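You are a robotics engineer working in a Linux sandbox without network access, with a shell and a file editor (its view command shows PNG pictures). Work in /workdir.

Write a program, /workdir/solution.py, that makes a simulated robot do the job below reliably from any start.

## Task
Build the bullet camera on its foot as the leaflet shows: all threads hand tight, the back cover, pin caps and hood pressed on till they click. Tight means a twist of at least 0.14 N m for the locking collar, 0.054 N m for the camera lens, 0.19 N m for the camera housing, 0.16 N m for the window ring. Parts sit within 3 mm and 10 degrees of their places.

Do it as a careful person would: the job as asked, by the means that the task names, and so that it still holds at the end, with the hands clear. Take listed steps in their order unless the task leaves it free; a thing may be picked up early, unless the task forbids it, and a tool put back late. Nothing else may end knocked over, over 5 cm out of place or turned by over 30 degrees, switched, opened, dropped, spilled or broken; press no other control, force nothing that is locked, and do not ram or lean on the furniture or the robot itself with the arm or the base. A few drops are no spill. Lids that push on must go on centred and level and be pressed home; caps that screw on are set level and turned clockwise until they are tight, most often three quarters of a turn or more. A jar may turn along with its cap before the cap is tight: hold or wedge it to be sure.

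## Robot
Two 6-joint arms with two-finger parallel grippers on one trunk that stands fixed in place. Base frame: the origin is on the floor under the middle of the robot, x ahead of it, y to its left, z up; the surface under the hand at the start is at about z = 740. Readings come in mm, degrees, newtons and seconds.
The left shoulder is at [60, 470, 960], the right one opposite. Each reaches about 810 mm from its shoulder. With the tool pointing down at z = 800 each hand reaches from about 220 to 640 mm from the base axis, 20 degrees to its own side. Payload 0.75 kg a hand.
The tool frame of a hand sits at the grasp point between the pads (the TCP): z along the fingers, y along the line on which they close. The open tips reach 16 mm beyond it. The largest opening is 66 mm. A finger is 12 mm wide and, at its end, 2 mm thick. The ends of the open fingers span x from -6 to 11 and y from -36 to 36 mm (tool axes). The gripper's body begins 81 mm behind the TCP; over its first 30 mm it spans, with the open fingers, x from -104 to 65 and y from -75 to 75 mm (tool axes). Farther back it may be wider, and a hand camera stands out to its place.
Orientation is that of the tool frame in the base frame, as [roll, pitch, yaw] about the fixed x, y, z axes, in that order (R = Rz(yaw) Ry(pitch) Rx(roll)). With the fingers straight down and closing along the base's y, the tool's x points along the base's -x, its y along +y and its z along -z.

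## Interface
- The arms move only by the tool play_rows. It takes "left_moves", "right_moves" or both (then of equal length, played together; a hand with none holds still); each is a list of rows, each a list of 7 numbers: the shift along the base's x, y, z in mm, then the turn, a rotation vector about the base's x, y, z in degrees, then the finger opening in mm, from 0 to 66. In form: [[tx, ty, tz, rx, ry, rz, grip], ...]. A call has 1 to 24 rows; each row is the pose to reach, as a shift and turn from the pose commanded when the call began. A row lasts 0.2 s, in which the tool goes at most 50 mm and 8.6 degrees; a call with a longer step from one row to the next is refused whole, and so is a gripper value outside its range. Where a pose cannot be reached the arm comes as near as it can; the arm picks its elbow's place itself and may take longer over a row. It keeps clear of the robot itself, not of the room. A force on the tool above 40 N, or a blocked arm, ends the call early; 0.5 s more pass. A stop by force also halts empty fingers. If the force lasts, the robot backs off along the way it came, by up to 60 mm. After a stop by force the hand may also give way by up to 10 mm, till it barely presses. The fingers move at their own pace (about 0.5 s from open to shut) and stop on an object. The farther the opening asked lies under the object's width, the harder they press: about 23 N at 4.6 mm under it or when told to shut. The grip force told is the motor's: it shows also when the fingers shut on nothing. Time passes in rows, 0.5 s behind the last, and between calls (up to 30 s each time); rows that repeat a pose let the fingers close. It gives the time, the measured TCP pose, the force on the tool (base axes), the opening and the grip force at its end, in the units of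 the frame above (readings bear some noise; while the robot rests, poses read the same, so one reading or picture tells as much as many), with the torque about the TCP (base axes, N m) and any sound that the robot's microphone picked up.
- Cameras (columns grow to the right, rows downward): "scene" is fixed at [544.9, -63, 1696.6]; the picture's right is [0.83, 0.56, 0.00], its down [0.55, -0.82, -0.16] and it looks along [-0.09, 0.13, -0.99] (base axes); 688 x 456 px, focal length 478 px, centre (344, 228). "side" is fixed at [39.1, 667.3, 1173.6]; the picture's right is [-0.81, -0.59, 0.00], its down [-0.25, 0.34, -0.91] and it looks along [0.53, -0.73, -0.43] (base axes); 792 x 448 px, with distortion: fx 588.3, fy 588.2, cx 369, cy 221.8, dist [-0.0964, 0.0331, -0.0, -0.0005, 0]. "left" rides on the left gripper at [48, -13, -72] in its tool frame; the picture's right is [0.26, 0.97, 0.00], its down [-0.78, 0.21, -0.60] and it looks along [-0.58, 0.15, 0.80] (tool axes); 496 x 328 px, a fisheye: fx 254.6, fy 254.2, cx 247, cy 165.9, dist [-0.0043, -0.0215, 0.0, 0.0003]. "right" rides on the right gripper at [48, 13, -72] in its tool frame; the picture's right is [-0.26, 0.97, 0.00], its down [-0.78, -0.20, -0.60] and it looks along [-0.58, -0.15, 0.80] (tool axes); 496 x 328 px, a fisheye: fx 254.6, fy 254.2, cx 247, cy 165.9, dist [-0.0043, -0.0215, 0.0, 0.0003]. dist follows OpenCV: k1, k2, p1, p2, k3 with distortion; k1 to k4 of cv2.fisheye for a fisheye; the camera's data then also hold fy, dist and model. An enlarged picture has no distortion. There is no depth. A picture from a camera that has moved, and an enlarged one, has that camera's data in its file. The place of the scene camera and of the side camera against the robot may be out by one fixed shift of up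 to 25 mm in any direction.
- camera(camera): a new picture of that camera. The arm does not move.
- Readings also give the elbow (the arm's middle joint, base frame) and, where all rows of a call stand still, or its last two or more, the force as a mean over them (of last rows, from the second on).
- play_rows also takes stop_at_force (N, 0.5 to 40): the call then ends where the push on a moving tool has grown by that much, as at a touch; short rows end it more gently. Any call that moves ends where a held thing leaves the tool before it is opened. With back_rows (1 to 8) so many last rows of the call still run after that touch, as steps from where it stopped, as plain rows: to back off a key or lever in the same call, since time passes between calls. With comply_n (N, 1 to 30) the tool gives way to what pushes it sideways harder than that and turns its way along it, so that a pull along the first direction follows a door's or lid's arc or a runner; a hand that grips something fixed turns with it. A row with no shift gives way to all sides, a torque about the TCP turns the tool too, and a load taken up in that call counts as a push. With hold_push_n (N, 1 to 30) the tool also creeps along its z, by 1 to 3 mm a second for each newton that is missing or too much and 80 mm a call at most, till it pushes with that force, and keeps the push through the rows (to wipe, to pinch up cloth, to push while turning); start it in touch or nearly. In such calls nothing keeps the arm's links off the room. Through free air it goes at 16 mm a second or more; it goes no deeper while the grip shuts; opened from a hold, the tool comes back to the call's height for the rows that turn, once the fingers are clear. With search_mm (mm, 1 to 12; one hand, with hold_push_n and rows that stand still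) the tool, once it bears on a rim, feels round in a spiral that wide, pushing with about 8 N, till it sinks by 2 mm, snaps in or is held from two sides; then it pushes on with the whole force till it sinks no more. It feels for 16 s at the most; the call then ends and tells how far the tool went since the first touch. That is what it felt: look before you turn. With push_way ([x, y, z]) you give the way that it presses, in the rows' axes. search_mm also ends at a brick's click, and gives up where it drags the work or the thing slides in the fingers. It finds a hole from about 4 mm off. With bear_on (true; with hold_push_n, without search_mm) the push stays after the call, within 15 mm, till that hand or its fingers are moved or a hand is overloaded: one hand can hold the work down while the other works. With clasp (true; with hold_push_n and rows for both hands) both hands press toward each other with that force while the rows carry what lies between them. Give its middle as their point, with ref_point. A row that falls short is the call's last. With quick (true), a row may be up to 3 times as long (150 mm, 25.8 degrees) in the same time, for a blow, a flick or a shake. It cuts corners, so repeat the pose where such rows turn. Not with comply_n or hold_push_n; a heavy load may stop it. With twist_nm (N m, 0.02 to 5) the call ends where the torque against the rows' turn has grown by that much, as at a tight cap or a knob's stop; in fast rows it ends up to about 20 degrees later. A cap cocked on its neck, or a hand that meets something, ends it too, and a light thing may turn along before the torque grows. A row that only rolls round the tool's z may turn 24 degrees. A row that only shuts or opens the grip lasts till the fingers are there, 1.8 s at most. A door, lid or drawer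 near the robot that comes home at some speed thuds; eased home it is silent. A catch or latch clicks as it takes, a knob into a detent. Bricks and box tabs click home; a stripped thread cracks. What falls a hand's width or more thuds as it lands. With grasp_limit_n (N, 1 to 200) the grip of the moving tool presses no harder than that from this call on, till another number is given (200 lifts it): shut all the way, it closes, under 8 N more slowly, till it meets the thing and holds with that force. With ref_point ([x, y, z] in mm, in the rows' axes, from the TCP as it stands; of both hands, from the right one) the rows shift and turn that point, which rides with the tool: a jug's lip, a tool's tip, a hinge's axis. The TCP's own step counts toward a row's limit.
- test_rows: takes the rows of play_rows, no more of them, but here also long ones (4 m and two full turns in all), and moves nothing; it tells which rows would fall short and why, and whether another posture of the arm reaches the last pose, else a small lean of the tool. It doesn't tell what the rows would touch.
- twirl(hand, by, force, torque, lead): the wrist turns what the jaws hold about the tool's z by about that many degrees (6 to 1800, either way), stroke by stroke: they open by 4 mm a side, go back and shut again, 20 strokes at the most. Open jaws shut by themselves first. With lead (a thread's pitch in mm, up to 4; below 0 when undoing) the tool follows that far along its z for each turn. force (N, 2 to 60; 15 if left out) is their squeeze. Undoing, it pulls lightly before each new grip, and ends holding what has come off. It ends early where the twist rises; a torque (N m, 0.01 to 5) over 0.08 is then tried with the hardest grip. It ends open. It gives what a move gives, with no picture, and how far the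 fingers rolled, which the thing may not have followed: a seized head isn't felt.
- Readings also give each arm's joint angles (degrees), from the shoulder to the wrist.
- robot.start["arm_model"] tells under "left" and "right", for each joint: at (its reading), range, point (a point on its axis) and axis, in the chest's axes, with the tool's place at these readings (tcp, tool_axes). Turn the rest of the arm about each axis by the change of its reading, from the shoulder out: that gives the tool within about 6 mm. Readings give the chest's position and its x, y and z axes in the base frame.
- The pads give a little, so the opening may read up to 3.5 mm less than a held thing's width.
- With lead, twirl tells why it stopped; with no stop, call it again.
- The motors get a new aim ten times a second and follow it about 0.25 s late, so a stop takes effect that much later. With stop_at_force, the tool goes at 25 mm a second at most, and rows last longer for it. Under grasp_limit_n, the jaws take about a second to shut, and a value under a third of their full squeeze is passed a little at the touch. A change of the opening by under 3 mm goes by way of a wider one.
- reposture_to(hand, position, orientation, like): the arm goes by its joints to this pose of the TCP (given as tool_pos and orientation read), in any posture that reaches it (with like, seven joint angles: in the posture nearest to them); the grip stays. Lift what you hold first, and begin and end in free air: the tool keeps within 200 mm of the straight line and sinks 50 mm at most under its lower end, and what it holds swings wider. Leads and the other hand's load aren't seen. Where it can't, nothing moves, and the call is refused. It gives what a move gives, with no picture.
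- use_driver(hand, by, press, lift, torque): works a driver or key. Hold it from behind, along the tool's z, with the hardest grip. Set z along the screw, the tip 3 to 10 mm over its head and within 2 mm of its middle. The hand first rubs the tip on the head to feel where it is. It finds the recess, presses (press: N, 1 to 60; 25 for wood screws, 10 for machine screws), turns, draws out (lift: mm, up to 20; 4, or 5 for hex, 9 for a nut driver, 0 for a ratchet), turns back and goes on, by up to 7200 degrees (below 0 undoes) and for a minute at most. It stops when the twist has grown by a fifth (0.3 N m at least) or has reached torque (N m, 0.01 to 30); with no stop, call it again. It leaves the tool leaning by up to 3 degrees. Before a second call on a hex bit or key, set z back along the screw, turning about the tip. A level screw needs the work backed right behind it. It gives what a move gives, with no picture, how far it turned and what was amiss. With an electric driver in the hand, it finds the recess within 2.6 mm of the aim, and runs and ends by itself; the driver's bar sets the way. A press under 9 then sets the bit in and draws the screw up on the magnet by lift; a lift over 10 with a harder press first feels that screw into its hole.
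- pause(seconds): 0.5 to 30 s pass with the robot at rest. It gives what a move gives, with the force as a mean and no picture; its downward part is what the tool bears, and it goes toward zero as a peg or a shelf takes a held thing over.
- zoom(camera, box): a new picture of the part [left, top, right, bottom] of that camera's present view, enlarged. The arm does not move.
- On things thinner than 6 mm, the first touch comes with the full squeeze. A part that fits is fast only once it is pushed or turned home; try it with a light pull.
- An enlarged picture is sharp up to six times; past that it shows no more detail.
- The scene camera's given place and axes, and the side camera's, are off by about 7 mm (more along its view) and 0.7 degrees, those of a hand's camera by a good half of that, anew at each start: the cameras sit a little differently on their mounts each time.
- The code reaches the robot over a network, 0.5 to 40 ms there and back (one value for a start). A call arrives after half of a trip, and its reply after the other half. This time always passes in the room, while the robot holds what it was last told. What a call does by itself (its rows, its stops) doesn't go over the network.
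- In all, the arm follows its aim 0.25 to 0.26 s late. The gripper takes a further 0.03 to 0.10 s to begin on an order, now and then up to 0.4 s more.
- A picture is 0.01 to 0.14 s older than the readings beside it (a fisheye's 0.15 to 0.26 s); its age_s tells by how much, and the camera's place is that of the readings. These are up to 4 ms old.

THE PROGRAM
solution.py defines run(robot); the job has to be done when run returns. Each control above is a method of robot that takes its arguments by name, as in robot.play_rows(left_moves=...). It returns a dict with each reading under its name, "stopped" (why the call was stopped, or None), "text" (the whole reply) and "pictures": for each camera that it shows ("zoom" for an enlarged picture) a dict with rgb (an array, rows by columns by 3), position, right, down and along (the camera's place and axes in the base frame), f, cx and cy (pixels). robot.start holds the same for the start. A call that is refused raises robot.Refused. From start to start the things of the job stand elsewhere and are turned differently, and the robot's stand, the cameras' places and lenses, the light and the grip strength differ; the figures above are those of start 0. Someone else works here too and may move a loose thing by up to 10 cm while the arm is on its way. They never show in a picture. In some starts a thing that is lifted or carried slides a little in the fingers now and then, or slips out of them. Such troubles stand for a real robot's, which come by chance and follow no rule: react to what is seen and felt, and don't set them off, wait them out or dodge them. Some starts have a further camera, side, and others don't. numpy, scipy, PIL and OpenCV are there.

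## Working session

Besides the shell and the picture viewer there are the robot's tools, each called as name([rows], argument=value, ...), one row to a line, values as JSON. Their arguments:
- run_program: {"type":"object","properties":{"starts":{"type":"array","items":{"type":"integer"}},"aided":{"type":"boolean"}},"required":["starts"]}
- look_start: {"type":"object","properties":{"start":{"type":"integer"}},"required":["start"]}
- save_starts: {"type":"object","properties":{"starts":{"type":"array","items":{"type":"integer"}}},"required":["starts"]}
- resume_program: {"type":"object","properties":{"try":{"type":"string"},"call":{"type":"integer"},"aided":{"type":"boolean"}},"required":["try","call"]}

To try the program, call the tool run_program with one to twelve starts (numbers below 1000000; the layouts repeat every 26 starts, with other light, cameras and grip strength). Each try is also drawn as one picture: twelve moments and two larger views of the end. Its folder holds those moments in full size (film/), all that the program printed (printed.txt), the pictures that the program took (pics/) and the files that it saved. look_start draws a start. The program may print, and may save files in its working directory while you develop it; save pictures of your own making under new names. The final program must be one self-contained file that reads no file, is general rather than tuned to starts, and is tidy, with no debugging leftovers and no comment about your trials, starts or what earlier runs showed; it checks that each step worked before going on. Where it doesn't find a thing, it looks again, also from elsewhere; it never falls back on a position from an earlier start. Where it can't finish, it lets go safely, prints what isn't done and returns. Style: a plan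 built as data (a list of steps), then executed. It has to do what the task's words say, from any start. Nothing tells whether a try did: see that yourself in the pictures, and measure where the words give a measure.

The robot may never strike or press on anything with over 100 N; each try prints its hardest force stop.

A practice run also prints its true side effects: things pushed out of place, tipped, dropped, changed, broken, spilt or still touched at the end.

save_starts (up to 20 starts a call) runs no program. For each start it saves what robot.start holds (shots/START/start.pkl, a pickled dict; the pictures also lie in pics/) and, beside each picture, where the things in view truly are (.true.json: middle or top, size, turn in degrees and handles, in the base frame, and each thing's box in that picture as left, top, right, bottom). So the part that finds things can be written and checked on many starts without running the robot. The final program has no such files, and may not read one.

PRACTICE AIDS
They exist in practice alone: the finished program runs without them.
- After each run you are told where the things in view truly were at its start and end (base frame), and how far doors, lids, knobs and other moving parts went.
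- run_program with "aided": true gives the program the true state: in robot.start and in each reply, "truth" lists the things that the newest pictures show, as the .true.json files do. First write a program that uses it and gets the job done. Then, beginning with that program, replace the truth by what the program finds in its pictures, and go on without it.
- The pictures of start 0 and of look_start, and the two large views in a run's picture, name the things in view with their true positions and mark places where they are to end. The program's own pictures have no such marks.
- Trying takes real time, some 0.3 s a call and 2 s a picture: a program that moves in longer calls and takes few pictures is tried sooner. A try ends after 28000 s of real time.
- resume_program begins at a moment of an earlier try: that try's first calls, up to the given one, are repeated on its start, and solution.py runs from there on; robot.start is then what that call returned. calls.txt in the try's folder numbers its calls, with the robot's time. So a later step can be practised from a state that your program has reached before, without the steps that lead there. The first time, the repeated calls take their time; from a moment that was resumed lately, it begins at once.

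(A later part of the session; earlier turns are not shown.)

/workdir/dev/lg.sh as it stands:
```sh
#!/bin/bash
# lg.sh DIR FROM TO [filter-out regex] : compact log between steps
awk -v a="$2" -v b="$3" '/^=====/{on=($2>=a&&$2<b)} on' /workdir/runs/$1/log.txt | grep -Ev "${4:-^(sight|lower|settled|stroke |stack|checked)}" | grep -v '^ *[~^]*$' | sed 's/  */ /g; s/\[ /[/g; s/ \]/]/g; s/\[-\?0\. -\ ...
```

run_program(starts=[156,157,158,159,160,161,162,163,164,165,166,167], aided=false)

```text
start 156: the program ran to its end; ended at 1731 s after 1425 calls; force stops 0; side effects: none; picture: runs/045_start156/film.png
truly, at the start (base frame, mm): sealing ring middle [575.0, 251.0, 760.0], turned -90.0 degrees; power board middle [485.0, 255.0, 763.0], turned -90.0 degrees; sensor board middle [395.0, 255.0, 763.0], turned -90.0 degrees; infrared board middle [395.0, 175.0, 762.0], turned -90.0 degrees; short spacer middle [321.0, 106.0, 755.0], turned 12.0 degrees; short spacer middle [349.0, 309.0, 755.0], turned -35.0 degrees; short spacer middle [572.0, 88.0, 755.0], turned -71.0 degrees; short spacer middle [587.0, 1.0, 755.0], turned -150.0 degrees; locking collar middle [457.0, 325.0, 754.0], turned -105.0 degrees; back cover middle [448.0, 90.0, 788.0], turned -46.0 degrees; camera lens middle [592.0, -82.0, 763.0], turned 124.0 degrees; pin cap middle [395.0, -297.0, 746.0], turned 66.0 degrees; pin cap middle [583.0, -24.0, 756.0], turned -91.0 degrees; camera housing middle [293.0, 36.0, 772.0], turned 152.0 degrees; window ring middle [497.0, -69.0, 758.0], turned -18.0 degrees; sun hood middle [569.0, -169.0, 773.0], turned 66.0 degrees
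truly, at the end (base frame, mm): sealing ring middle [530.0, 20.0, 808.0], turned -142.0 degrees; power board middle [530.0, 20.0, 822.0], turned -91.0 degrees; sensor board middle [530.0, 21.0, 835.0], turned -91.0 degrees; infrared board middle [530.0, 20.0, 847.0], turned -91.0 degrees; short spacer middle [530.0, 3.0, 824.0], turned 139.0 degrees; short spacer middle [530.0, 4.0, 837.0], turned 66.0 degrees; short spacer middle [530.0, 38.0, 837.0], turned -66.0 degrees; short spacer middle [530.0, 37.0, 824.0], turned -16.0 degrees; locking collar middle [530.0, 20.0, 786.0], turned 106.0 degrees; back cover middle [530.0, 20.0, 814.0], turned -91.0 degrees; camera lens middle [530.0, 21.0, 847.0], turned 163.0 degrees; pin cap middle [531.0, 37.0, 852.0], turned -16.0 degrees; camera housing middle [530.0, 20.0, 837.0], turned -58.0 degrees; window ring middle [530.0, 20.0, 867.0], turned 30.0 degrees; sun hood middle [530.0, 20.0, 872.0], turned -90.0 degrees; red t-shirt middle [420.0, -470.0, 773.0], its own corners (two of the hem, then the upper outer ends) [[403.0, -336.0, 758.0], [396.0, -455.0, 812.0], [543.0, -376.0, 746.0], [333.0, -384.0, 789.0]], the middle of its top edge [459.0, -596.0, 757.0], 14% lying open

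start 157: the program ran to its end; ended at 2378 s after 1797 calls; force stops 0; side effects: none; picture: runs/045_start157/film.png
truly, at the start (base frame, mm): sealing ring middle [575.0, 351.0, 760.0], turned -90.0 degrees; power board middle [485.0, 355.0, 763.0], turned -90.0 degrees; sensor board middle [395.0, 355.0, 763.0], turned -90.0 degrees; infrared board middle [395.0, 275.0, 762.0], turned -90.0 degrees; short spacer middle [345.0, 88.0, 755.0], turned 106.0 degrees; short spacer middle [523.0, 303.0, 755.0], turned 148.0 degrees; short spacer middle [339.0, 57.0, 755.0], turned -86.0 degrees; short spacer middle [305.0, 54.0, 745.0], turned -94.0 degrees; locking collar middle [580.0, 424.0, 754.0], turned -77.0 degrees; back cover middle [476.0, 25.0, 788.0], turned 92.0 degrees; camera lens middle [329.0, 20.0, 763.0], turned -37.0 degrees; pin cap middle [650.0, -144.0, 744.0], turned -95.0 degrees; pin cap middle [414.0, 146.0, 756.0], turned -96.0 degrees; camera housing middle [634.0, 95.0, 777.0], turned -98.0 degrees; window ring middle [370.0, -154.0, 758.0], turned 15.0 degrees; sun hood middle [609.0, -67.0, 773.0], turned -41.0 degrees
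truly, at the end (base frame, mm): sealing ring middle [530.0, 120.0, 808.0], turned -120.0 degrees; power board middle [530.0, 120.0, 822.0], turned -90.0 degrees; sensor board middle [529.0, 119.0, 835.0], turned -90.0 degrees; infrared board middle [529.0, 119.0, 846.0], turned -90.0 degrees; short spacer middle [529.0, 137.0, 824.0], turned 0.0 degrees; short spacer middle [529.0, 103.0, 824.0], turned 33.0 degrees; short spacer middle [530.0, 103.0, 837.0], turned 178.0 degrees; short spacer middle [530.0, 136.0, 837.0], turned -83.0 degrees; locking collar middle [530.0, 120.0, 786.0], turned 95.0 degrees; back cover middle [530.0, 120.0, 814.0], turned 90.0 degrees; camera lens middle [529.0, 119.0, 847.0], turned -17.0 degrees; pin cap middle [542.0, 135.0, 850.0], turned 53.0 degrees; pin cap middle [530.0, 103.0, 851.0], turned 110.0 degrees; camera housing middle [395.0, -38.0, 777.0], turned -88.0 degrees; window ring middle [370.0, -154.0, 758.0], turned 15.0 degrees; sun hood middle [609.0, -67.0, 773.0], turned -41.0 degrees
infrared: the infrared left the fingers
infrared: the infrared left the fingers
cap: the cap is not where it was
cap: the cap is not where it was
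cap: the cap is not where it was
cap: the cap is not where it was
cap: the cap is not where it was
cap: the cap is not where it was
cap: the cap is not where it was put
cap: no cap is in sight

start 158: the program ran to its end; ended at 1683 s after 1409 calls; force stops 0; side effects: none; picture: runs/045_start158/film.png
truly, at the start (base frame, mm): sealing ring middle [575.0, 251.0, 760.0], turned -90.0 degrees; power board middle [485.0, 255.0, 763.0], turned -90.0 degrees; sensor board middle [395.0, 255.0, 763.0], turned -90.0 degrees; infrared board middle [395.0, 175.0, 762.0], turned -90.0 degrees; short spacer middle [354.0, 287.0, 755.0], turned 67.0 degrees; short spacer middle [610.0, -89.0, 755.0], turned -68.0 degrees; short spacer middle [491.0, -38.0, 755.0], turned -168.0 degrees; short spacer middle [353.0, 65.0, 755.0], turned -36.0 degrees; locking collar middle [538.0, -119.0, 756.0], turned -149.0 degrees; back cover middle [613.0, 113.0, 788.0], turned -88.0 degrees; camera lens middle [463.0, -140.0, 763.0], turned 60.0 degrees; pin cap middle [340.0, -168.0, 756.0], turned -104.0 degrees; pin cap middle [455.0, 31.0, 756.0], turned 123.0 degrees; camera housing middle [325.0, -219.0, 777.0], turned 92.0 degrees; window ring middle [322.0, -39.0, 758.0], turned 134.0 degrees; sun hood middle [562.0, -191.0, 773.0], turned -105.0 degrees
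truly, at the end (base frame, mm): sealing ring middle [530.0, 20.0, 808.0], turned -141.0 degrees; power board middle [530.0, 20.0, 822.0], turned -91.0 degrees; sensor board middle [530.0, 20.0, 835.0], turned -91.0 degrees; infrared board middle [530.0, 20.0, 847.0], turned -91.0 degrees; short spacer middle [530.0, 37.0, 824.0], turned -69.0 degrees; short spacer middle [530.0, 37.0, 837.0], turned -21.0 degrees; short spacer middle [530.0, 3.0, 837.0], turned 162.0 degrees; short spacer middle [530.0, 3.0, 824.0], turned -112.0 degrees; locking collar middle [530.0, 20.0, 786.0], turned -99.0 degrees; back cover middle [530.0, 20.0, 814.0], turned -91.0 degrees; camera lens middle [530.0, 20.0, 847.0], turned -11.0 degrees; pin cap middle [530.0, 3.0, 851.0], turned 44.0 degrees; pin cap middle [530.0, 37.0, 851.0], turned 40.0 degrees; camera housing middle [530.0, 20.0, 837.0], turned -8.0 degrees; window ring middle [530.0, 20.0, 867.0], turned 122.0 degrees; sun hood middle [530.0, 20.0, 872.0], turned -90.0 degrees

start 159: the program ran to its end; ended at 1947 s after 1549 calls; force stops 0; side effects: none; picture: runs/045_start159/film.png
truly, at the start (base frame, mm): sealing ring middle [575.0, 251.0, 760.0], turned -90.0 degrees; power board middle [485.0, 255.0, 763.0], turned -90.0 degrees; sensor board middle [395.0, 255.0, 763.0], turned -90.0 degrees; infrared board middle [395.0, 175.0, 762.0], turned -90.0 degrees; short spacer middle [295.0, 153.0, 745.0], turned -26.0 degrees; short spacer middle [497.0, -133.0, 755.0], turned -38.0 degrees; short spacer middle [582.0, -42.0, 755.0], turned 41.0 degrees; locking collar middle [444.0, -142.0, 756.0], turned -36.0 degrees; back cover middle [565.0, 177.0, 788.0], turned -13.0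 degrees; camera lens middle [533.0, -149.0, 763.0], turned 87.0 degrees; pin cap middle [538.0, -290.0, 744.0], turned 179.0 degrees; camera housing middle [598.0, -108.0, 777.0], turned -19.0 degrees; window ring middle [367.0, -233.0, 758.0], turned 95.0 degrees; sun hood middle [418.0, 50.0, 773.0], turned -137.0 degrees; camera kit board middle [480.0, 20.0, 752.0], turned -90.0 degrees; camera foot middle [530.0, 20.0, 771.0], turned -90.0 degrees
truly, at the end (base frame, mm): sealing ring middle [531.0, 19.0, 808.0], turned -140.0 degrees; power board middle [531.0, 20.0, 822.0], turned -90.0 degrees; sensor board middle [531.0, 19.0, 835.0], turned -90.0 degrees; infrared board middle [531.0, 20.0, 847.0], turned -90.0 degrees; short spacer middle [531.0, 2.0, 824.0], turned 98.0 degrees; short spacer middle [531.0, 3.0, 837.0], turned 22.0 degrees; short spacer middle [531.0, 36.0, 824.0], turned 19.0 degrees; locking collar middle [531.0, 19.0, 786.0], turned 58.0 degrees; back cover middle [531.0, 19.0, 814.0], turned -90.0 degrees; camera lens middle [531.0, 19.0, 847.0], turned 157.0 degrees; camera housing middle [531.0, 19.0, 837.0], turned 22.0 degrees; window ring middle [531.0, 19.0, 867.0], turned -156.0 degrees; sun hood middle [531.0, 19.0, 872.0], turned -90.0 degrees; red t-shirt middle [420.0, -470.0, 773.0], its own corners (two of the hem, then the upper outer ends) [[403.0, -336.0, 758.0], [396.0, -455.0, 812.0], [543.0, -376.0, 746.0], [333.0, -384.0, 789.0]], the middle of its top edge [459.0, -596.0, 757.0], 14% lying open; grey washing basket middle [430.0, -476.0, 760.0], turned -90.0 degrees; teal t-shirt middle [674.0, 501.0, 772.0], its own corners (two of the hem, then the upper outer ends) [[648.0, 652.0, 749.0], [667.0, 506.0,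 806.0], [795.0, 594.0, 745.0], [589.0, 585.0, 786.0]], the middle of its top edge [711.0, 370.0, 752.0], 15% lying open
collar: the collar is not where it was

start 160: the program ran to its end; ended at 2060 s after 1596 calls; force stops 0; side effects: none; picture: runs/045_start160/film.png
truly, at the start (base frame, mm): sealing ring middle [575.0, 301.0, 760.0], turned -90.0 degrees; power board middle [485.0, 305.0, 763.0], turned -90.0 degrees; sensor board middle [395.0, 305.0, 763.0], turned -90.0 degrees; infrared board middle [395.0, 225.0, 762.0], turned -90.0 degrees; short spacer middle [294.0, 366.0, 745.0], turned -104.0 degrees; short spacer middle [418.0, -8.0, 755.0], turned 90.0 degrees; short spacer middle [326.0, -121.0, 755.0], turned 46.0 degrees; short spacer middle [582.0, 44.0, 755.0], turned 52.0 degrees; locking collar middle [503.0, 9.0, 756.0], turned 158.0 degrees; back cover middle [291.0, 187.0, 769.0], turned 56.0 degrees; camera lens middle [679.0, -187.0, 748.0], turned -17.0 degrees; pin cap middle [312.0, 260.0, 744.0], turned -81.0 degrees; pin cap middle [626.0, -222.0, 756.0], turned -178.0 degrees; camera housing middle [305.0, -32.0, 774.0], turned -165.0 degrees; window ring middle [491.0, -72.0, 758.0], turned -3.0 degrees; sun hood middle [535.0, -210.0, 773.0], turned -4.0 degrees
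truly, at the end (base frame, mm): sealing ring middle [531.0, 69.0, 808.0], turned -120.0 degrees; power board middle [531.0, 69.0, 822.0], turned -91.0 degrees; sensor board middle [531.0, 70.0, 835.0], turned -91.0 degrees; infrared board middle [531.0, 69.0, 847.0], turned -91.0 degrees; short spacer middle [531.0, 87.0, 837.0], turned -1.0 degrees; short spacer middle [530.0, 52.0, 824.0], turned 103.0 degrees; short spacer middle [531.0, 53.0, 837.0], turned -86.0 degrees; short spacer middle [531.0, 87.0, 824.0], turned -15.0 degrees; locking collar middle [530.0, 70.0, 786.0], turned -161.0 degrees; back cover middle [530.0, 70.0, 814.0], turned -91.0 degrees; camera lens middle [531.0, 70.0, 847.0], turned -138.0 degrees; pin cap middle [531.0, 87.0, 851.0], turned 7.0 degrees; pin cap middle [530.0, 53.0, 851.0], turned -139.0 degrees; camera housing middle [530.0, 70.0, 837.0], turned -66.0 degrees; window ring middle [530.0, 70.0, 867.0], turned 58.0 degrees; sun hood middle [530.0, 70.0, 872.0], turned -89.0 degrees

start 161: the program ran to its end; ended at 1666 s after 1298 calls; force stops 0; side effects: none; picture: runs/045_start161/film.png
truly, at the start (base frame, mm): sealing ring middle [575.0, 251.0, 760.0], turned -90.0 degrees; power board middle [485.0, 255.0, 763.0], turned -90.0 degrees; sensor board middle [395.0, 255.0, 763.0], turned -90.0 degrees; infrared board middle [395.0, 175.0, 762.0], turned -90.0 degrees; short spacer middle [340.0, 312.0, 755.0], turned 64.0 degrees; short spacer middle [612.0, 167.0, 755.0], turned 106.0 degrees; short spacer middle [436.0, 285.0, 755.0], turned 42.0 degrees; short spacer middle [394.0, -225.0, 755.0], turned -144.0 degrees; locking collar middle [291.0, 211.0, 746.0], turned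 -79.0 degrees; back cover middle [612.0, 61.0, 788.0], turned -47.0 degrees; camera lens middle [311.0, 161.0, 753.0], turned 45.0 degrees; pin cap middle [579.0, -77.0, 756.0], turned 39.0 degrees; pin cap middle [327.0, -121.0, 756.0], turned 178.0 degrees; camera housing middle [345.0, -210.0, 777.0], turned 1.0 degrees; window ring middle [397.0, -65.0, 758.0], turned 140.0 degrees; sun hood middle [526.0, -203.0, 773.0], turned 111.0 degrees
truly, at the end (base frame, mm): sealing ring middle [530.0, 21.0, 808.0], turned -140.0 degrees; power board middle [529.0, 20.0, 822.0], turned -90.0 degrees; sensor board middle [529.0, 21.0, 835.0], turned -89.0 degrees; infrared board middle [395.0, 175.0, 762.0], turned -90.0 degrees; short spacer middle [530.0, 38.0, 824.0], turned 164.0 degrees; short spacer middle [530.0, 4.0, 837.0], turned 106.0 degrees; short spacer middle [530.0, 4.0, 824.0], turned 138.0 degrees; short spacer middle [521.0, 32.0, 837.0], turned 115.0 degrees; locking collar middle [530.0, 20.0, 786.0], turned -148.0 degrees; back cover middle [530.0, 20.0, 814.0], turned -90.0 degrees; camera lens middle [311.0, 161.0, 753.0], turned 45.0 degrees; pin cap middle [579.0, -77.0, 756.0], turned 39.0 degrees; pin cap middle [327.0, -121.0, 756.0], turned 178.0 degrees; camera housing middle [345.0, -210.0, 777.0], turned 1.0 degrees; window ring middle [397.0, -65.0, 758.0], turned 140.0 degrees; sun hood middle [526.0, -203.0, 773.0], turned 111.0 degrees
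spacer: the spacer is not where it was put
spacer: no spacer is in sight
spacer: no spacer is in sight
spacer: no spacer is in sight
spacer: no spacer is in sight
spacer: no spacer is in sight
spacer: no spacer is in sight
spacer: no spacer is in sight

start 162: the program ran to its end; ended at 2418 s after 1913 calls; force stops 0; side effects: none; picture: runs/045_start162/film.png
truly, at the start (base frame, mm): sealing ring middle [625.0, 201.0, 760.0], turned -90.0 degrees; power board middle [535.0, 205.0, 763.0], turned -90.0 degrees; sensor board middle [445.0, 205.0, 763.0], turned -90.0 degrees; infrared board middle [445.0, 125.0, 762.0], turned -90.0 degrees; short spacer middle [645.0, 262.0, 755.0], turned -156.0 degrees; short spacer middle [383.0, -284.0, 755.0], turned -85.0 degrees; short spacer middle [530.0, -337.0, 744.0], turned 148.0 degrees; short spacer middle [446.0, -164.0, 755.0], turned -80.0 degrees; locking collar middle [366.0, -187.0, 754.0], turned -105.0 degrees; back cover middle [364.0, 3.0, 778.0], turned 88.0 degrees; camera lens middle [659.0, -199.0, 763.0], turned 89.0 degrees; pin cap middle [520.0, -27.0, 756.0], turned -14.0 degrees; pin cap middle [468.0, 52.0, 756.0], turned -128.0 degrees; camera housing middle [444.0, -296.0, 777.0], turned 88.0 degrees; window ring middle [361.0, -92.0, 755.0], turned -173.0 degrees; sun hood middle [614.0, -288.0, 773.0], turned 91.0 degrees
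truly, at the end (base frame, mm): sealing ring middle [580.0, -30.0, 808.0], turned -139.0 degrees; power board middle [580.0, -30.0, 822.0], turned -90.0 degrees; sensor board middle [580.0, -30.0, 835.0], turned -90.0 degrees; infrared board middle [580.0, -30.0, 847.0], turned -91.0 degrees; short spacer middle [580.0, -47.0, 837.0], turned 113.0 degrees; short spacer middle [580.0, -13.0, 824.0], turned 22.0 degrees; short spacer middle [580.0, -47.0, 824.0], turned -158.0 degrees; locking collar middle [580.0, -30.0, 786.0], turned 111.0 degrees; back cover middle [580.0, -30.0, 814.0], turned 89.0 degrees; camera lens middle [580.0, -30.0, 847.0], turned 119.0 degrees; pin cap middle [580.0, -47.0, 851.0], turned 53.0 degrees; pin cap middle [580.0, -13.0, 851.0], turned -82.0 degrees; camera housing middle [580.0, -30.0, 837.0], turned -143.0 degrees; window ring middle [580.0, -30.0, 867.0], turned 47.0 degrees; sun hood middle [580.0, -30.0, 872.0], turned -91.0 degrees; red t-shirt middle [470.0, -520.0, 773.0], its own corners (two of the hem, then the upper outer ends) [[453.0, -386.0, 758.0], [446.0, -505.0, 812.0], [593.0, -426.0, 746.0], [383.0, -434.0, 789.0]], the middle of its top edge [509.0, -646.0, 757.0], 14% lying open
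spacer: no spacer is in sight
spacer: no spacer is in sight

start 163: the program ran to its end; ended at 1750 s after 1410 calls; force stops 0; side effects: none; picture: runs/045_start163/film.png
truly, at the start (base frame, mm): sealing ring middle [575.0, 251.0, 760.0], turned -90.0 degrees; power board middle [485.0, 255.0, 763.0], turned -90.0 degrees; sensor board middle [395.0, 255.0, 763.0], turned -90.0 degrees; infrared board middle [395.0, 175.0, 762.0], turned -90.0 degrees; short spacer middle [400.0, -197.0, 755.0], turned 139.0 degrees; short spacer middle [475.0, 359.0, 745.0], turned 42.0 degrees; short spacer middle [287.0, 4.0, 745.0], turned 174.0 degrees; short spacer middle [348.0, 109.0, 755.0], turned 127.0 degrees; locking collar middle [340.0, 41.0, 756.0], turned -63.0 degrees; back cover middle [651.0, 286.0, 778.0], turned 82.0 degrees; camera lens middle [416.0, -94.0, 763.0], turned 21.0 degrees; pin cap middle [326.0, 198.0, 756.0], turned -113.0 degrees; pin cap middle [410.0, 90.0, 756.0], turned -9.0 degrees; camera housing middle [292.0, -111.0, 772.0], turned -149.0 degrees; window ring middle [486.0, -98.0, 758.0], turned 46.0 degrees; sun hood middle [633.0, -269.0, 770.0], turned 173.0 degrees
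truly, at the end (base frame, mm): sealing ring middle [530.0, 20.0, 808.0], turned -137.0 degrees; power board middle [529.0, 20.0, 822.0], turned -90.0 degrees; sensor board middle [530.0, 20.0, 835.0], turned -91.0 degrees; infrared board middle [529.0, 19.0, 847.0], turned -90.0 degrees; short spacer middle [530.0, 3.0, 837.0], turned -112.0 degrees; short spacer middle [530.0, 36.0, 824.0], turned -98.0 degrees; short spacer middle [529.0, 36.0, 837.0], turned 112.0 degrees; short spacer middle [530.0, 2.0, 824.0], turned 11.0 degrees; locking collar middle [530.0, 20.0, 786.0], turned -142.0 degrees; back cover middle [530.0, 20.0, 814.0], turned 90.0 degrees; camera lens middle [530.0, 20.0, 847.0], turned 11.0 degrees; pin cap middle [530.0, 37.0, 851.0], turned 109.0 degrees; pin cap middle [530.0, 3.0, 851.0], turned 29.0 degrees; camera housing middle [530.0, 20.0, 837.0], turned -69.0 degrees; window ring middle [530.0, 20.0, 867.0], turned 109.0 degrees; sun hood middle [530.0, 20.0, 872.0], turned -90.0 degrees

start 164: the program ran to its end; ended at 1818 s after 1522 calls; force stops 0; side effects: none; picture: runs/045_start164/film.png
truly, at the start (base frame, mm): sealing ring middle [575.0, 201.0, 760.0], turned -90.0 degrees; power board middle [485.0, 205.0, 763.0], turned -90.0 degrees; sensor board middle [395.0, 205.0, 763.0], turned -90.0 degrees; infrared board middle [395.0, 125.0, 762.0], turned -90.0 degrees; short spacer middle [515.0, -77.0, 755.0], turned 83.0 degrees; short spacer middle [576.0, -20.0, 755.0], turned -173.0 degrees; short spacer middle [458.0, 135.0, 755.0], turned -133.0 degrees; short spacer middle [288.0, 28.0, 745.0], turned -9.0 degrees; locking collar middle [468.0, -33.0, 756.0], turned 30.0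 degrees; back cover middle [303.0, 80.0, 778.0], turned -105.0 degrees; camera lens middle [304.0, -170.0, 753.0], turned 168.0 degrees; pin cap middle [545.0, 70.0, 756.0], turned 64.0 degrees; pin cap middle [481.0, -298.0, 756.0], turned -52.0 degrees; camera housing middle [330.0, -101.0, 777.0], turned -116.0 degrees; window ring middle [312.0, -259.0, 756.0], turned 76.0 degrees; sun hood middle [601.0, -285.0, 773.0], turned -16.0 degrees
truly, at the end (base frame, mm): sealing ring middle [529.0, -30.0, 808.0], turned -143.0 degrees; power board middle [529.0, -30.0, 822.0], turned -91.0 degrees; sensor board middle [530.0, -31.0, 835.0], turned -92.0 degrees; infrared board middle [530.0, -30.0, 847.0], turned -92.0 degrees; short spacer middle [529.0, -47.0, 837.0], turned 78.0 degrees; short spacer middle [530.0, -14.0, 824.0], turned 55.0 degrees; short spacer middle [531.0, -13.0, 837.0], turned 157.0 degrees; locking collar middle [530.0, -30.0, 786.0], turned 49.0 degrees; back cover middle [530.0, -30.0, 814.0], turned -91.0 degrees; camera lens middle [530.0, -31.0, 847.0], turned 97.0 degrees; pin cap middle [530.0, -13.0, 851.0], turned 73.0 degrees; pin cap middle [529.0, -47.0, 851.0], turned 128.0 degrees; camera housing middle [530.0, -30.0, 837.0], turned 101.0 degrees; window ring middle [530.0, -30.0, 867.0], turned -66.0 degrees; sun hood middle [530.0, -30.0, 872.0], turned -89.0 degrees; red t-shirt middle [420.0, -520.0, 773.0], its own corners (two of the hem, then the upper outer ends) [[403.0, -386.0, 758.0], [396.0, -505.0, 812.0], [543.0, -426.0, 746.0], [333.0, -434.0, 789.0]], the middle of its top edge [459.0, -646.0, 757.0], 14% lying open

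start 165: the program ran to its end; ended at 1913 s after 1544 calls; force stops 0; side effects: none; picture: runs/045_start165/film.png
truly, at the start (base frame, mm): sealing ring middle [575.0, 251.0, 760.0], turned -90.0 degrees; power board middle [485.0, 255.0, 763.0], turned -90.0 degrees; sensor board middle [395.0, 255.0, 763.0], turned -90.0 degrees; infrared board middle [395.0, 175.0, 762.0], turned -90.0 degrees; short spacer middle [476.0, 0.0, 755.0], turned 23.0 degrees; short spacer middle [462.0, 140.0, 755.0], turned -97.0 degrees; short spacer middle [614.0, 192.0, 755.0], turned 20.0 degrees; short spacer middle [347.0, 96.0, 755.0], turned -21.0 degrees; locking collar middle [330.0, 2.0, 756.0], turned 167.0 degrees; back cover middle [322.0, 174.0, 788.0], turned 20.0 degrees; camera lens middle [413.0, -113.0, 763.0], turned -51.0 degrees; pin cap middle [445.0, 167.0, 756.0], turned 155.0 degrees; pin cap middle [301.0, -175.0, 746.0], turned -172.0 degrees; camera housing middle [331.0, -94.0, 777.0], turned -17.0 degrees; window ring middle [597.0, -105.0, 758.0], turned -60.0 degrees; sun hood middle [383.0, -263.0, 773.0], turned 79.0 degrees
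truly, at the end (base frame, mm): sealing ring middle [530.0, 20.0, 808.0], turned -140.0 degrees; power board middle [531.0, 20.0, 822.0], turned -89.0 degrees; sensor board middle [530.0, 20.0, 835.0], turned -88.0 degrees; infrared board middle [530.0, 19.0, 847.0], turned -90.0 degrees; short spacer middle [530.0, 36.0, 837.0], turned 4.0 degrees; short spacer middle [530.0, 36.0, 824.0], turned 168.0 degrees; short spacer middle [530.0, 3.0, 837.0], turned -22.0 degrees; short spacer middle [530.0, 3.0, 824.0], turned -106.0 degrees; locking collar middle [530.0, 19.0, 786.0], turned 107.0 degrees; back cover middle [530.0, 19.0, 814.0], turned -90.0 degrees; camera lens middle [530.0, 20.0, 847.0], turned -121.0 degrees; pin cap middle [530.0, 36.0, 851.0], turned -27.0 degrees; pin cap middle [530.0, 2.0, 851.0], turned -44.0 degrees; camera housing middle [530.0, 19.0, 837.0], turned 3.0 degrees; window ring middle [530.0, 19.0, 867.0], turned -71.0 degrees; sun hood middle [530.0, 19.0, 872.0], turned -89.0 degrees
sensor: the sensor left the fingers

start 166: the program ran to its end; ended at 2449 s after 1909 calls; force stops 0; side effects: none; picture: runs/045_start166/film.png
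truly, at the start (base frame, mm): sealing ring middle [575.0, 251.0, 760.0], turned -90.0 degrees; power board middle [485.0, 255.0, 763.0], turned -90.0 degrees; sensor board middle [395.0, 255.0, 763.0], turned -90.0 degrees; infrared board middle [395.0, 175.0, 762.0], turned -90.0 degrees; short spacer middle [412.0, -189.0, 755.0], turned 82.0 degrees; short spacer middle [291.0, 278.0, 745.0], turned -32.0 degrees; short spacer middle [352.0, 139.0, 755.0], turned -94.0 degrees; short spacer middle [296.0, 102.0, 745.0], turned 93.0 degrees; locking collar middle [506.0, 316.0, 756.0], turned 74.0 degrees; back cover middle [620.0, 59.0, 788.0], turned -38.0 degrees; camera lens middle [516.0, -75.0, 763.0], turned 77.0 degrees; pin cap middle [309.0, -155.0, 744.0], turned 113.0 degrees; pin cap middle [303.0, -111.0, 746.0], turned -7.0 degrees; camera housing middle [619.0, -66.0, 777.0], turned 13.0 degrees; window ring middle [384.0, -254.0, 758.0], turned 66.0 degrees; sun hood middle [387.0, 43.0, 773.0], turned 177.0 degrees
truly, at the end (base frame, mm): sealing ring middle [531.0, 20.0, 808.0], turned -140.0 degrees; power board middle [531.0, 20.0, 822.0], turned -90.0 degrees; sensor board middle [530.0, 20.0, 835.0], turned -90.0 degrees; infrared board middle [531.0, 20.0, 847.0], turned -90.0 degrees; short spacer middle [531.0, 3.0, 837.0], turned -142.0 degrees; short spacer middle [531.0, 37.0, 837.0], turned 68.0 degrees; short spacer middle [531.0, 3.0, 824.0], turned 23.0 degrees; short spacer middle [530.0, 37.0, 824.0], turned -112.0 degrees; locking collar middle [530.0, 20.0, 786.0], turned -65.0 degrees; back cover middle [530.0, 20.0, 814.0], turned -89.0 degrees; camera lens middle [530.0, 20.0, 847.0], turned 117.0 degrees; pin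 cap middle [530.0, 37.0, 851.0], turned -74.0 degrees; pin cap middle [531.0, 3.0, 851.0], turned 105.0 degrees; camera housing middle [530.0, 20.0, 837.0], turned 24.0 degrees; window ring middle [530.0, 20.0, 867.0], turned 178.0 degrees; sun hood middle [530.0, 20.0, 872.0], turned -89.0 degrees
cap: the cap is not where it was
cap: no cap is in sight
cap: the cap is not where it was

start 167: the program ran to its end; ended at 1713 s after 1440 calls; force stops 0; side effects: none; picture: runs/045_start167/film.png
truly, at the start (base frame, mm): sealing ring middle [575.0, 151.0, 760.0], turned -90.0 degrees; power board middle [485.0, 155.0, 763.0], turned -90.0 degrees; sensor board middle [395.0, 155.0, 763.0], turned -90.0 degrees; infrared board middle [395.0, 75.0, 762.0], turned -90.0 degrees; short spacer middle [520.0, 26.0, 755.0], turned -108.0 degrees; short spacer middle [564.0, 98.0, 755.0], turned 128.0 degrees; short spacer middle [634.0, -111.0, 755.0], turned 87.0 degrees; short spacer middle [307.0, -277.0, 745.0], turned -30.0 degrees; locking collar middle [311.0, 136.0, 752.0], turned 140.0 degrees; back cover middle [329.0, -142.0, 788.0], turned -5.0 degrees; camera lens middle [461.0, -399.0, 753.0], turned 57.0 degrees; pin cap middle [296.0, 45.0, 746.0], turned -26.0 degrees; pin cap middle [375.0, -37.0, 756.0], turned 8.0 degrees; camera housing middle [522.0, -260.0, 777.0], turned 19.0 degrees; window ring middle [411.0, -108.0, 758.0], turned -47.0 degrees; sun hood middle [392.0, -328.0, 773.0], turned 166.0 degrees
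truly, at the end (base frame, mm): sealing ring middle [531.0, -80.0, 808.0], turned -161.0 degrees; power board middle [531.0, -80.0, 822.0], turned -92.0 degrees; sensor board middle [530.0, -80.0, 835.0], turned -92.0 degrees; infrared board middle [530.0, -80.0, 847.0], turned -93.0 degrees; short spacer middle [529.0, -97.0, 837.0], turned -27.0 degrees; short spacer middle [530.0, -63.0, 824.0], turned 66.0 degrees; short spacer middle [530.0, -63.0, 837.0], turned 86.0 degrees; short spacer middle [530.0, -97.0, 824.0], turned -157.0 degrees; locking collar middle [530.0, -80.0, 786.0], turned 83.0 degrees; back cover middle [530.0, -80.0, 814.0], turned -92.0 degrees; camera lens middle [530.0, -80.0, 847.0], turned -151.0 degrees; pin cap middle [531.0, -63.0, 851.0], turned 37.0 degrees; pin cap middle [530.0, -97.0, 851.0], turned 6.0 degrees; camera housing middle [530.0, -80.0, 837.0], turned 9.0 degrees; window ring middle [530.0, -80.0, 867.0], turned -87.0 degrees; sun hood middle [530.0, -80.0, 872.0], turned -91.0 degrees
```

```bash
cd /workdir; cp -r src /tmp/src_045; for s in 156 157 158 159 160 161 162 163 164 165 166 167; do echo $s $(grep -E "^(DONE|GAVE|=====.*end)" runs/045_start$s/log.txt | tr '\n' ' '); done; dev/lg.sh 045_start161 8 100 '^(sight|stroke |checked)' | head -90
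```

```text
156 DONE ===== 99 end t 1730.7 call 1425 cpu 117 real 2703 rss 260
157 GAVE UP the cap could not be put on ===== 99 end t 2377.7 call 1797 cpu 222 real 2943 rss 264
158 DONE ===== 99 end t 1683.4 call 1409 cpu 95 real 2668 rss 262
159 DONE ===== 99 end t 1947.3 call 1549 cpu 133 real 3298 rss 263
160 DONE ===== 99 end t 2060.2 call 1596 cpu 170 real 3439 rss 263
161 GAVE UP the spacer could not be put on ===== 99 end t 1666.0 call 1298 cpu 218 real 1881 rss 264
162 DONE ===== 99 end t 2417.7 call 1913 cpu 214 real 3894 rss 256
163 DONE ===== 99 end t 1750.5 call 1410 cpu 113 real 2696 rss 263
164 DONE ===== 99 end t 1817.9 call 1522 cpu 111 real 3018 rss 257
165 DONE ===== 99 end t 1913.4 call 1544 cpu 119 real 3316 rss 264
166 DONE ===== 99 end t 2448.7 call 1909 cpu 190 real 4094 rss 262
167 DONE ===== 99 end t 1712.9 call 1440 cpu 111 real 2751 rss 256
===== 8 spacer t 682.9 call 595 cpu 58 real 893 rss 261
plan spacer [-137. -245. 6.] tilt 0 cost 5.3 right lean 40 grasp 40 w 9.0 22.0 LAST t 682.9
seen v87 spacer 0.98/0 [-0.7 -0.2 -0.1 0.2 0.6 -0.] at [-137.4 -245.5 -0.] tilt 0.7 
settled 2 [0.04 -0.02 1.11]
lower 0 [-0.92 -0.4 4.33] [3.6 1.8 -0.1]
lower 0 [-0.17 -0.32 0.58] [0.7 1. 2.4]
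settled 1 [0.77 0.23 -0.47]
closed 7.8 [0.87 0.32 -0.47]
stack v88 0.84/306 [-0.2 -0.3 -0.1 0.1 -0.2 0.8] at [0.5 -0.6 29.9] tilt 0.2 [-1.5 1.7 1.7]
held v88 spacer 0.70/77 [0.7 0.4 0.8 0.8 -0.9 -0.1] at [-1.2 17.9 113.9] tilt 1.3 
stack v90 0.84/303 [-0.2 0. 0. 0.1 -0.2 0.1] at [0.5 -0.6 30.] tilt 0.2 [-1.8 1.8 1.4]
held v90 spacer 0.70/80 [0.8 0.7 -0.4 0.6 -0.3 -0.] at [0.5 16.3 113.1] tilt 0.9 
settled 0 [0.47 -0.02 3.98]
settled 5 [-0.13 -0.07 0.79]
lower 0 [-0.7 -1.26 10.29] [6.9 8. 0.]
lower 0 [-0.14 -0.3 6.46] [-9.8 -9.5 2.5]
lower 0 [0.4 0.12 3.17] [-7.2 -8. 2.5]
lower 0 [0.13 -0.54 -0.93] [8.4 10.3 2.8]
stack v92 0.78/521 [-0.2 0.3 0.8 -0.6 0.1 -1.5] at [0.4 -0.2 30.8] tilt 0.6 [-1.3 2.2 1.3]
held v92 spacer 0.69/75 [-0.7 -0.9 0.5 -0.2 0.2 -0.] at [-1.1 14.6 90.1] tilt 0.3 
inserted [-1.74 -2.72 8.33 0.71 -0.39 1.47]
stack v94 0.80/317 [0.1 0.6 -0.1 0.1 -0.1 0.7] at [0.5 0.1 29.9] tilt 0.2 [-2. 1.9 2.]
held v94 spacer 0.74/80 [0.9 1. -0.7 0.1 -0.4 -0.] at [-0.5 16.9 112.7] tilt 0.7 
settled 0 [-0.85 -0.02 3.71]
settled 3 [-0.42 -0.38 -1.35]
lower 0 [0.53 0.26 10.99] [9.9 11.4 3.4]
lower 0 [0.38 -0.02 11.1] [5. 6.6 0.2]
lower 1 [0.01 -0.56 11.3] [1.6 4.2 -0.5]
lower 2 [1.11 -0.61 11.28] [-9.3 -12.5 3.1]
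lower 3 [0.09 -0.85 11.15] [-7.4 -8.1 -0.6]
lower 4 [1.29 1.13 11.18] [-11.2 -11.7 2.2]
lower 5 [0.38 0.28 11.12] [-3.1 -2.7 -1.2]
lower 6 [1.95 0.84 10.58] [7.1 7.1 1.8]
lower 7 [-0.95 1.06 11.02] [14.5 13.7 -2.1]
lower 8 [0.15 -0.44 11.16] [2. 4.2 -1.5]
stack v96 0.64/380 [-0.9 -0.2 -0. 0.5 -0.3 -0.] at [-0.3 -0.1 30.] tilt 0.6 [0.2 -1.6 0.6]
held v96 spacer 0.48/88 [-0.5 -0.3 0.4 -0.1 0.2 0.] at [-0.3 16.3 101.8] tilt 0.6 
inserted [0.22 -0.2 20.44 -0.83 0.79 -0.08]
stack v98 0.81/313 [-0.2 -0.1 -0.1 0.1 -0.1 0.9] at [-0.4 0. 29.9] tilt 0.2 [-1.8 2.2 1.9]
held v98 spacer 0.67/90 [0.6 0.3 -0.4 0. -0.3 0.1] at [-2.1 17.9 111.2] tilt 0.1 
settled 2 [0.55 -0.43 -1.15]
settled 4 [0.17 -0.02 1.32]
lower 0 [-0.46 -0.98 11.31] [7.5 8.3 0.8]
lower 0 [-0. -1.39 6.66] [1.1 3.6 4.]
lower 0 [0.64 -0.43 4.95] [-11.4 -14.9 1.1]
lower 0 [0.29 0.13 2.52] [1.7 3.1 2.2]
lower 0 [0.4 -0.24 0.44] [2. 1.6 3.4]
stack v100 0.75/507 [-0.2 -0. 1. -0.6 0.3 -1.] at [-0.5 0.1 31.] tilt 0.7 [-0.8 2.4 1.1]
held v100 spacer 0.62/86 [-1.1 -0.9 0.7 -0.1 0.3 0.] at [-2.5 15.5 91.] tilt 0.5 
inserted [-2.34 -2.14 9. 0.41 0.09 0.17]
stack v102 0.80/368 [-0.1 -0.1 0.3 0.1 -0.1 -0.] at [-0.7 -0.4 30.3] tilt 0.1 [-0.6 1.6 1.]
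placed v102 spacer 0.20/149 [-0.8 -0.9 0.5 1.2 0.5 -0.] at [-1.4 15.8 81.7] tilt 1.3 
TROUBLE the spacer is not where it was put 
stack v104 0.76/533 [0.6 0.9 0.5 0. -0.2 -0.1] at [-0.1 0.6 30.5] tilt 0.2 [-1.4 -1.6 0.9]
placed v104 spacer 0.21/124 [-0. 0.6 -0.2 -0.3 0.1 0.] at [0. 18.2 81.] tilt 0.3 
found spacer q0.42 [148. 152. -3.] t93 y82 
inspected v106 spacer 0.20/0 at [149.4 141.6 -4.6] tilt 91.7 
stack v108 0.76/459 [0.1 -0.3 -0.2 0.1 -0.1 -0.2] at [0.1 0.2 29.8] tilt 0.2 [-1.9 -1.2 1.6]
placed v108 spacer 0.20/165 [-0.4 0.9 0.8 -0.3 -1.4 0.] at [-0.1 18.2 90.8] tilt 1.5 
TROUBLE no spacer is in sight 
found spacer q0.43 [147. 151. -3.] t100 y73 
inspected v110 spacer 0.21/0 at [145.2 143.5 -2.7] tilt 104.0 
stack v112 0.77/483 [-0.5 0.1 0.2 0.1 -0.1 -0.] at [-0.4 0.4 30.2] tilt 0.1 [-1.2 -1.7 1.6]
placed v112 spacer 0.29/108 [-1.5 -0.3 -11. 0.2 -0.7 0.] at [-1.7 17.1 79.] tilt 0.8 
TROUBLE no spacer is in sight 
found spacer q0.44 [147. 151. -2.] t97 y73 
inspected v114 spacer 0.12/0 at [147.5 142.2 -3.9] tilt 97.4 
found spacer q0.35 [155. -259. -2.] t92 y-3 
inspected v116 spacer 0.34/0 at [155.9 -264.1 -4.4] tilt 95.4 
found spacer q0.21 [-200. -54. 3.] t89 y94 
inspected v118 spacer 0.11/0 at [-205.8 -56.9 4.4] tilt 89.0 
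stack v120 0.74/489 [0.1 0. 0.4 0.1 -0.1 0.] at [-0.2 0.5 30.4] tilt 0.1 [-1.8 -1.7 1.2]
placed v120 spacer 0.17/163 [-0.4 0.1 6.3 -0.3 0.3 -0.] at [-0.4 17.6 96.3] tilt 0.4 
TROUBLE no spacer is in sight 
found spacer q0.43 [148. 152. -3.] t92 y91 
inspected v122 spacer 0.29/0 at [151.7 156.2 -8.6] tilt 26.9 
found spacer q0.24 [-200. -59. 2.] t91 y91 
inspected v124 spacer 0.00/0 at [-206.4 -56.7 4.6] tilt 90.0 
stack v126 0.76/485 [-0.3 -0.1 0.1 0.1 -0.1 0.1] at [-0.4 0.5 30.1] tilt 0.2 [-1.2 -1.6 1.7]
placed v126 spacer 0.28/107 [-1.4 -0.4 -11. 0.3 -0.9 0.] at [-1.7 17.1 79.] tilt 0.9 
TROUBLE no spacer is in sight 
found spacer q0.44 [147. 151. -3.] t100 y72 
inspected v128 spacer 0.15/0 at [142.5 145.7 -3.6] tilt 100.1 
found spacer q0.30 [-206. -257. 7.] t24 y120 
inspected v130 spacer 0.00/0 at [-205.7 -257.3 0.] tilt 0.0 
stack v132 0.77/472 [0. 0.1 0.2 0.1 0. -0.1] at [-0.3 0.6 30.2] tilt 0.1 [-1.3 -1.5 1.3]
placed v132 spacer 0.15/164 [0.8 0.2 1.1 0.3 0.8 0.] at [0.6 17.8 91.1] tilt 0.8 
TROUBLE no spacer is in sight 
found spacer q0.43 [147. 151. -2.] t97 y72 
inspected v134 spacer 0.20/0 at [146.8 143. -3.5] tilt 100.9 
```

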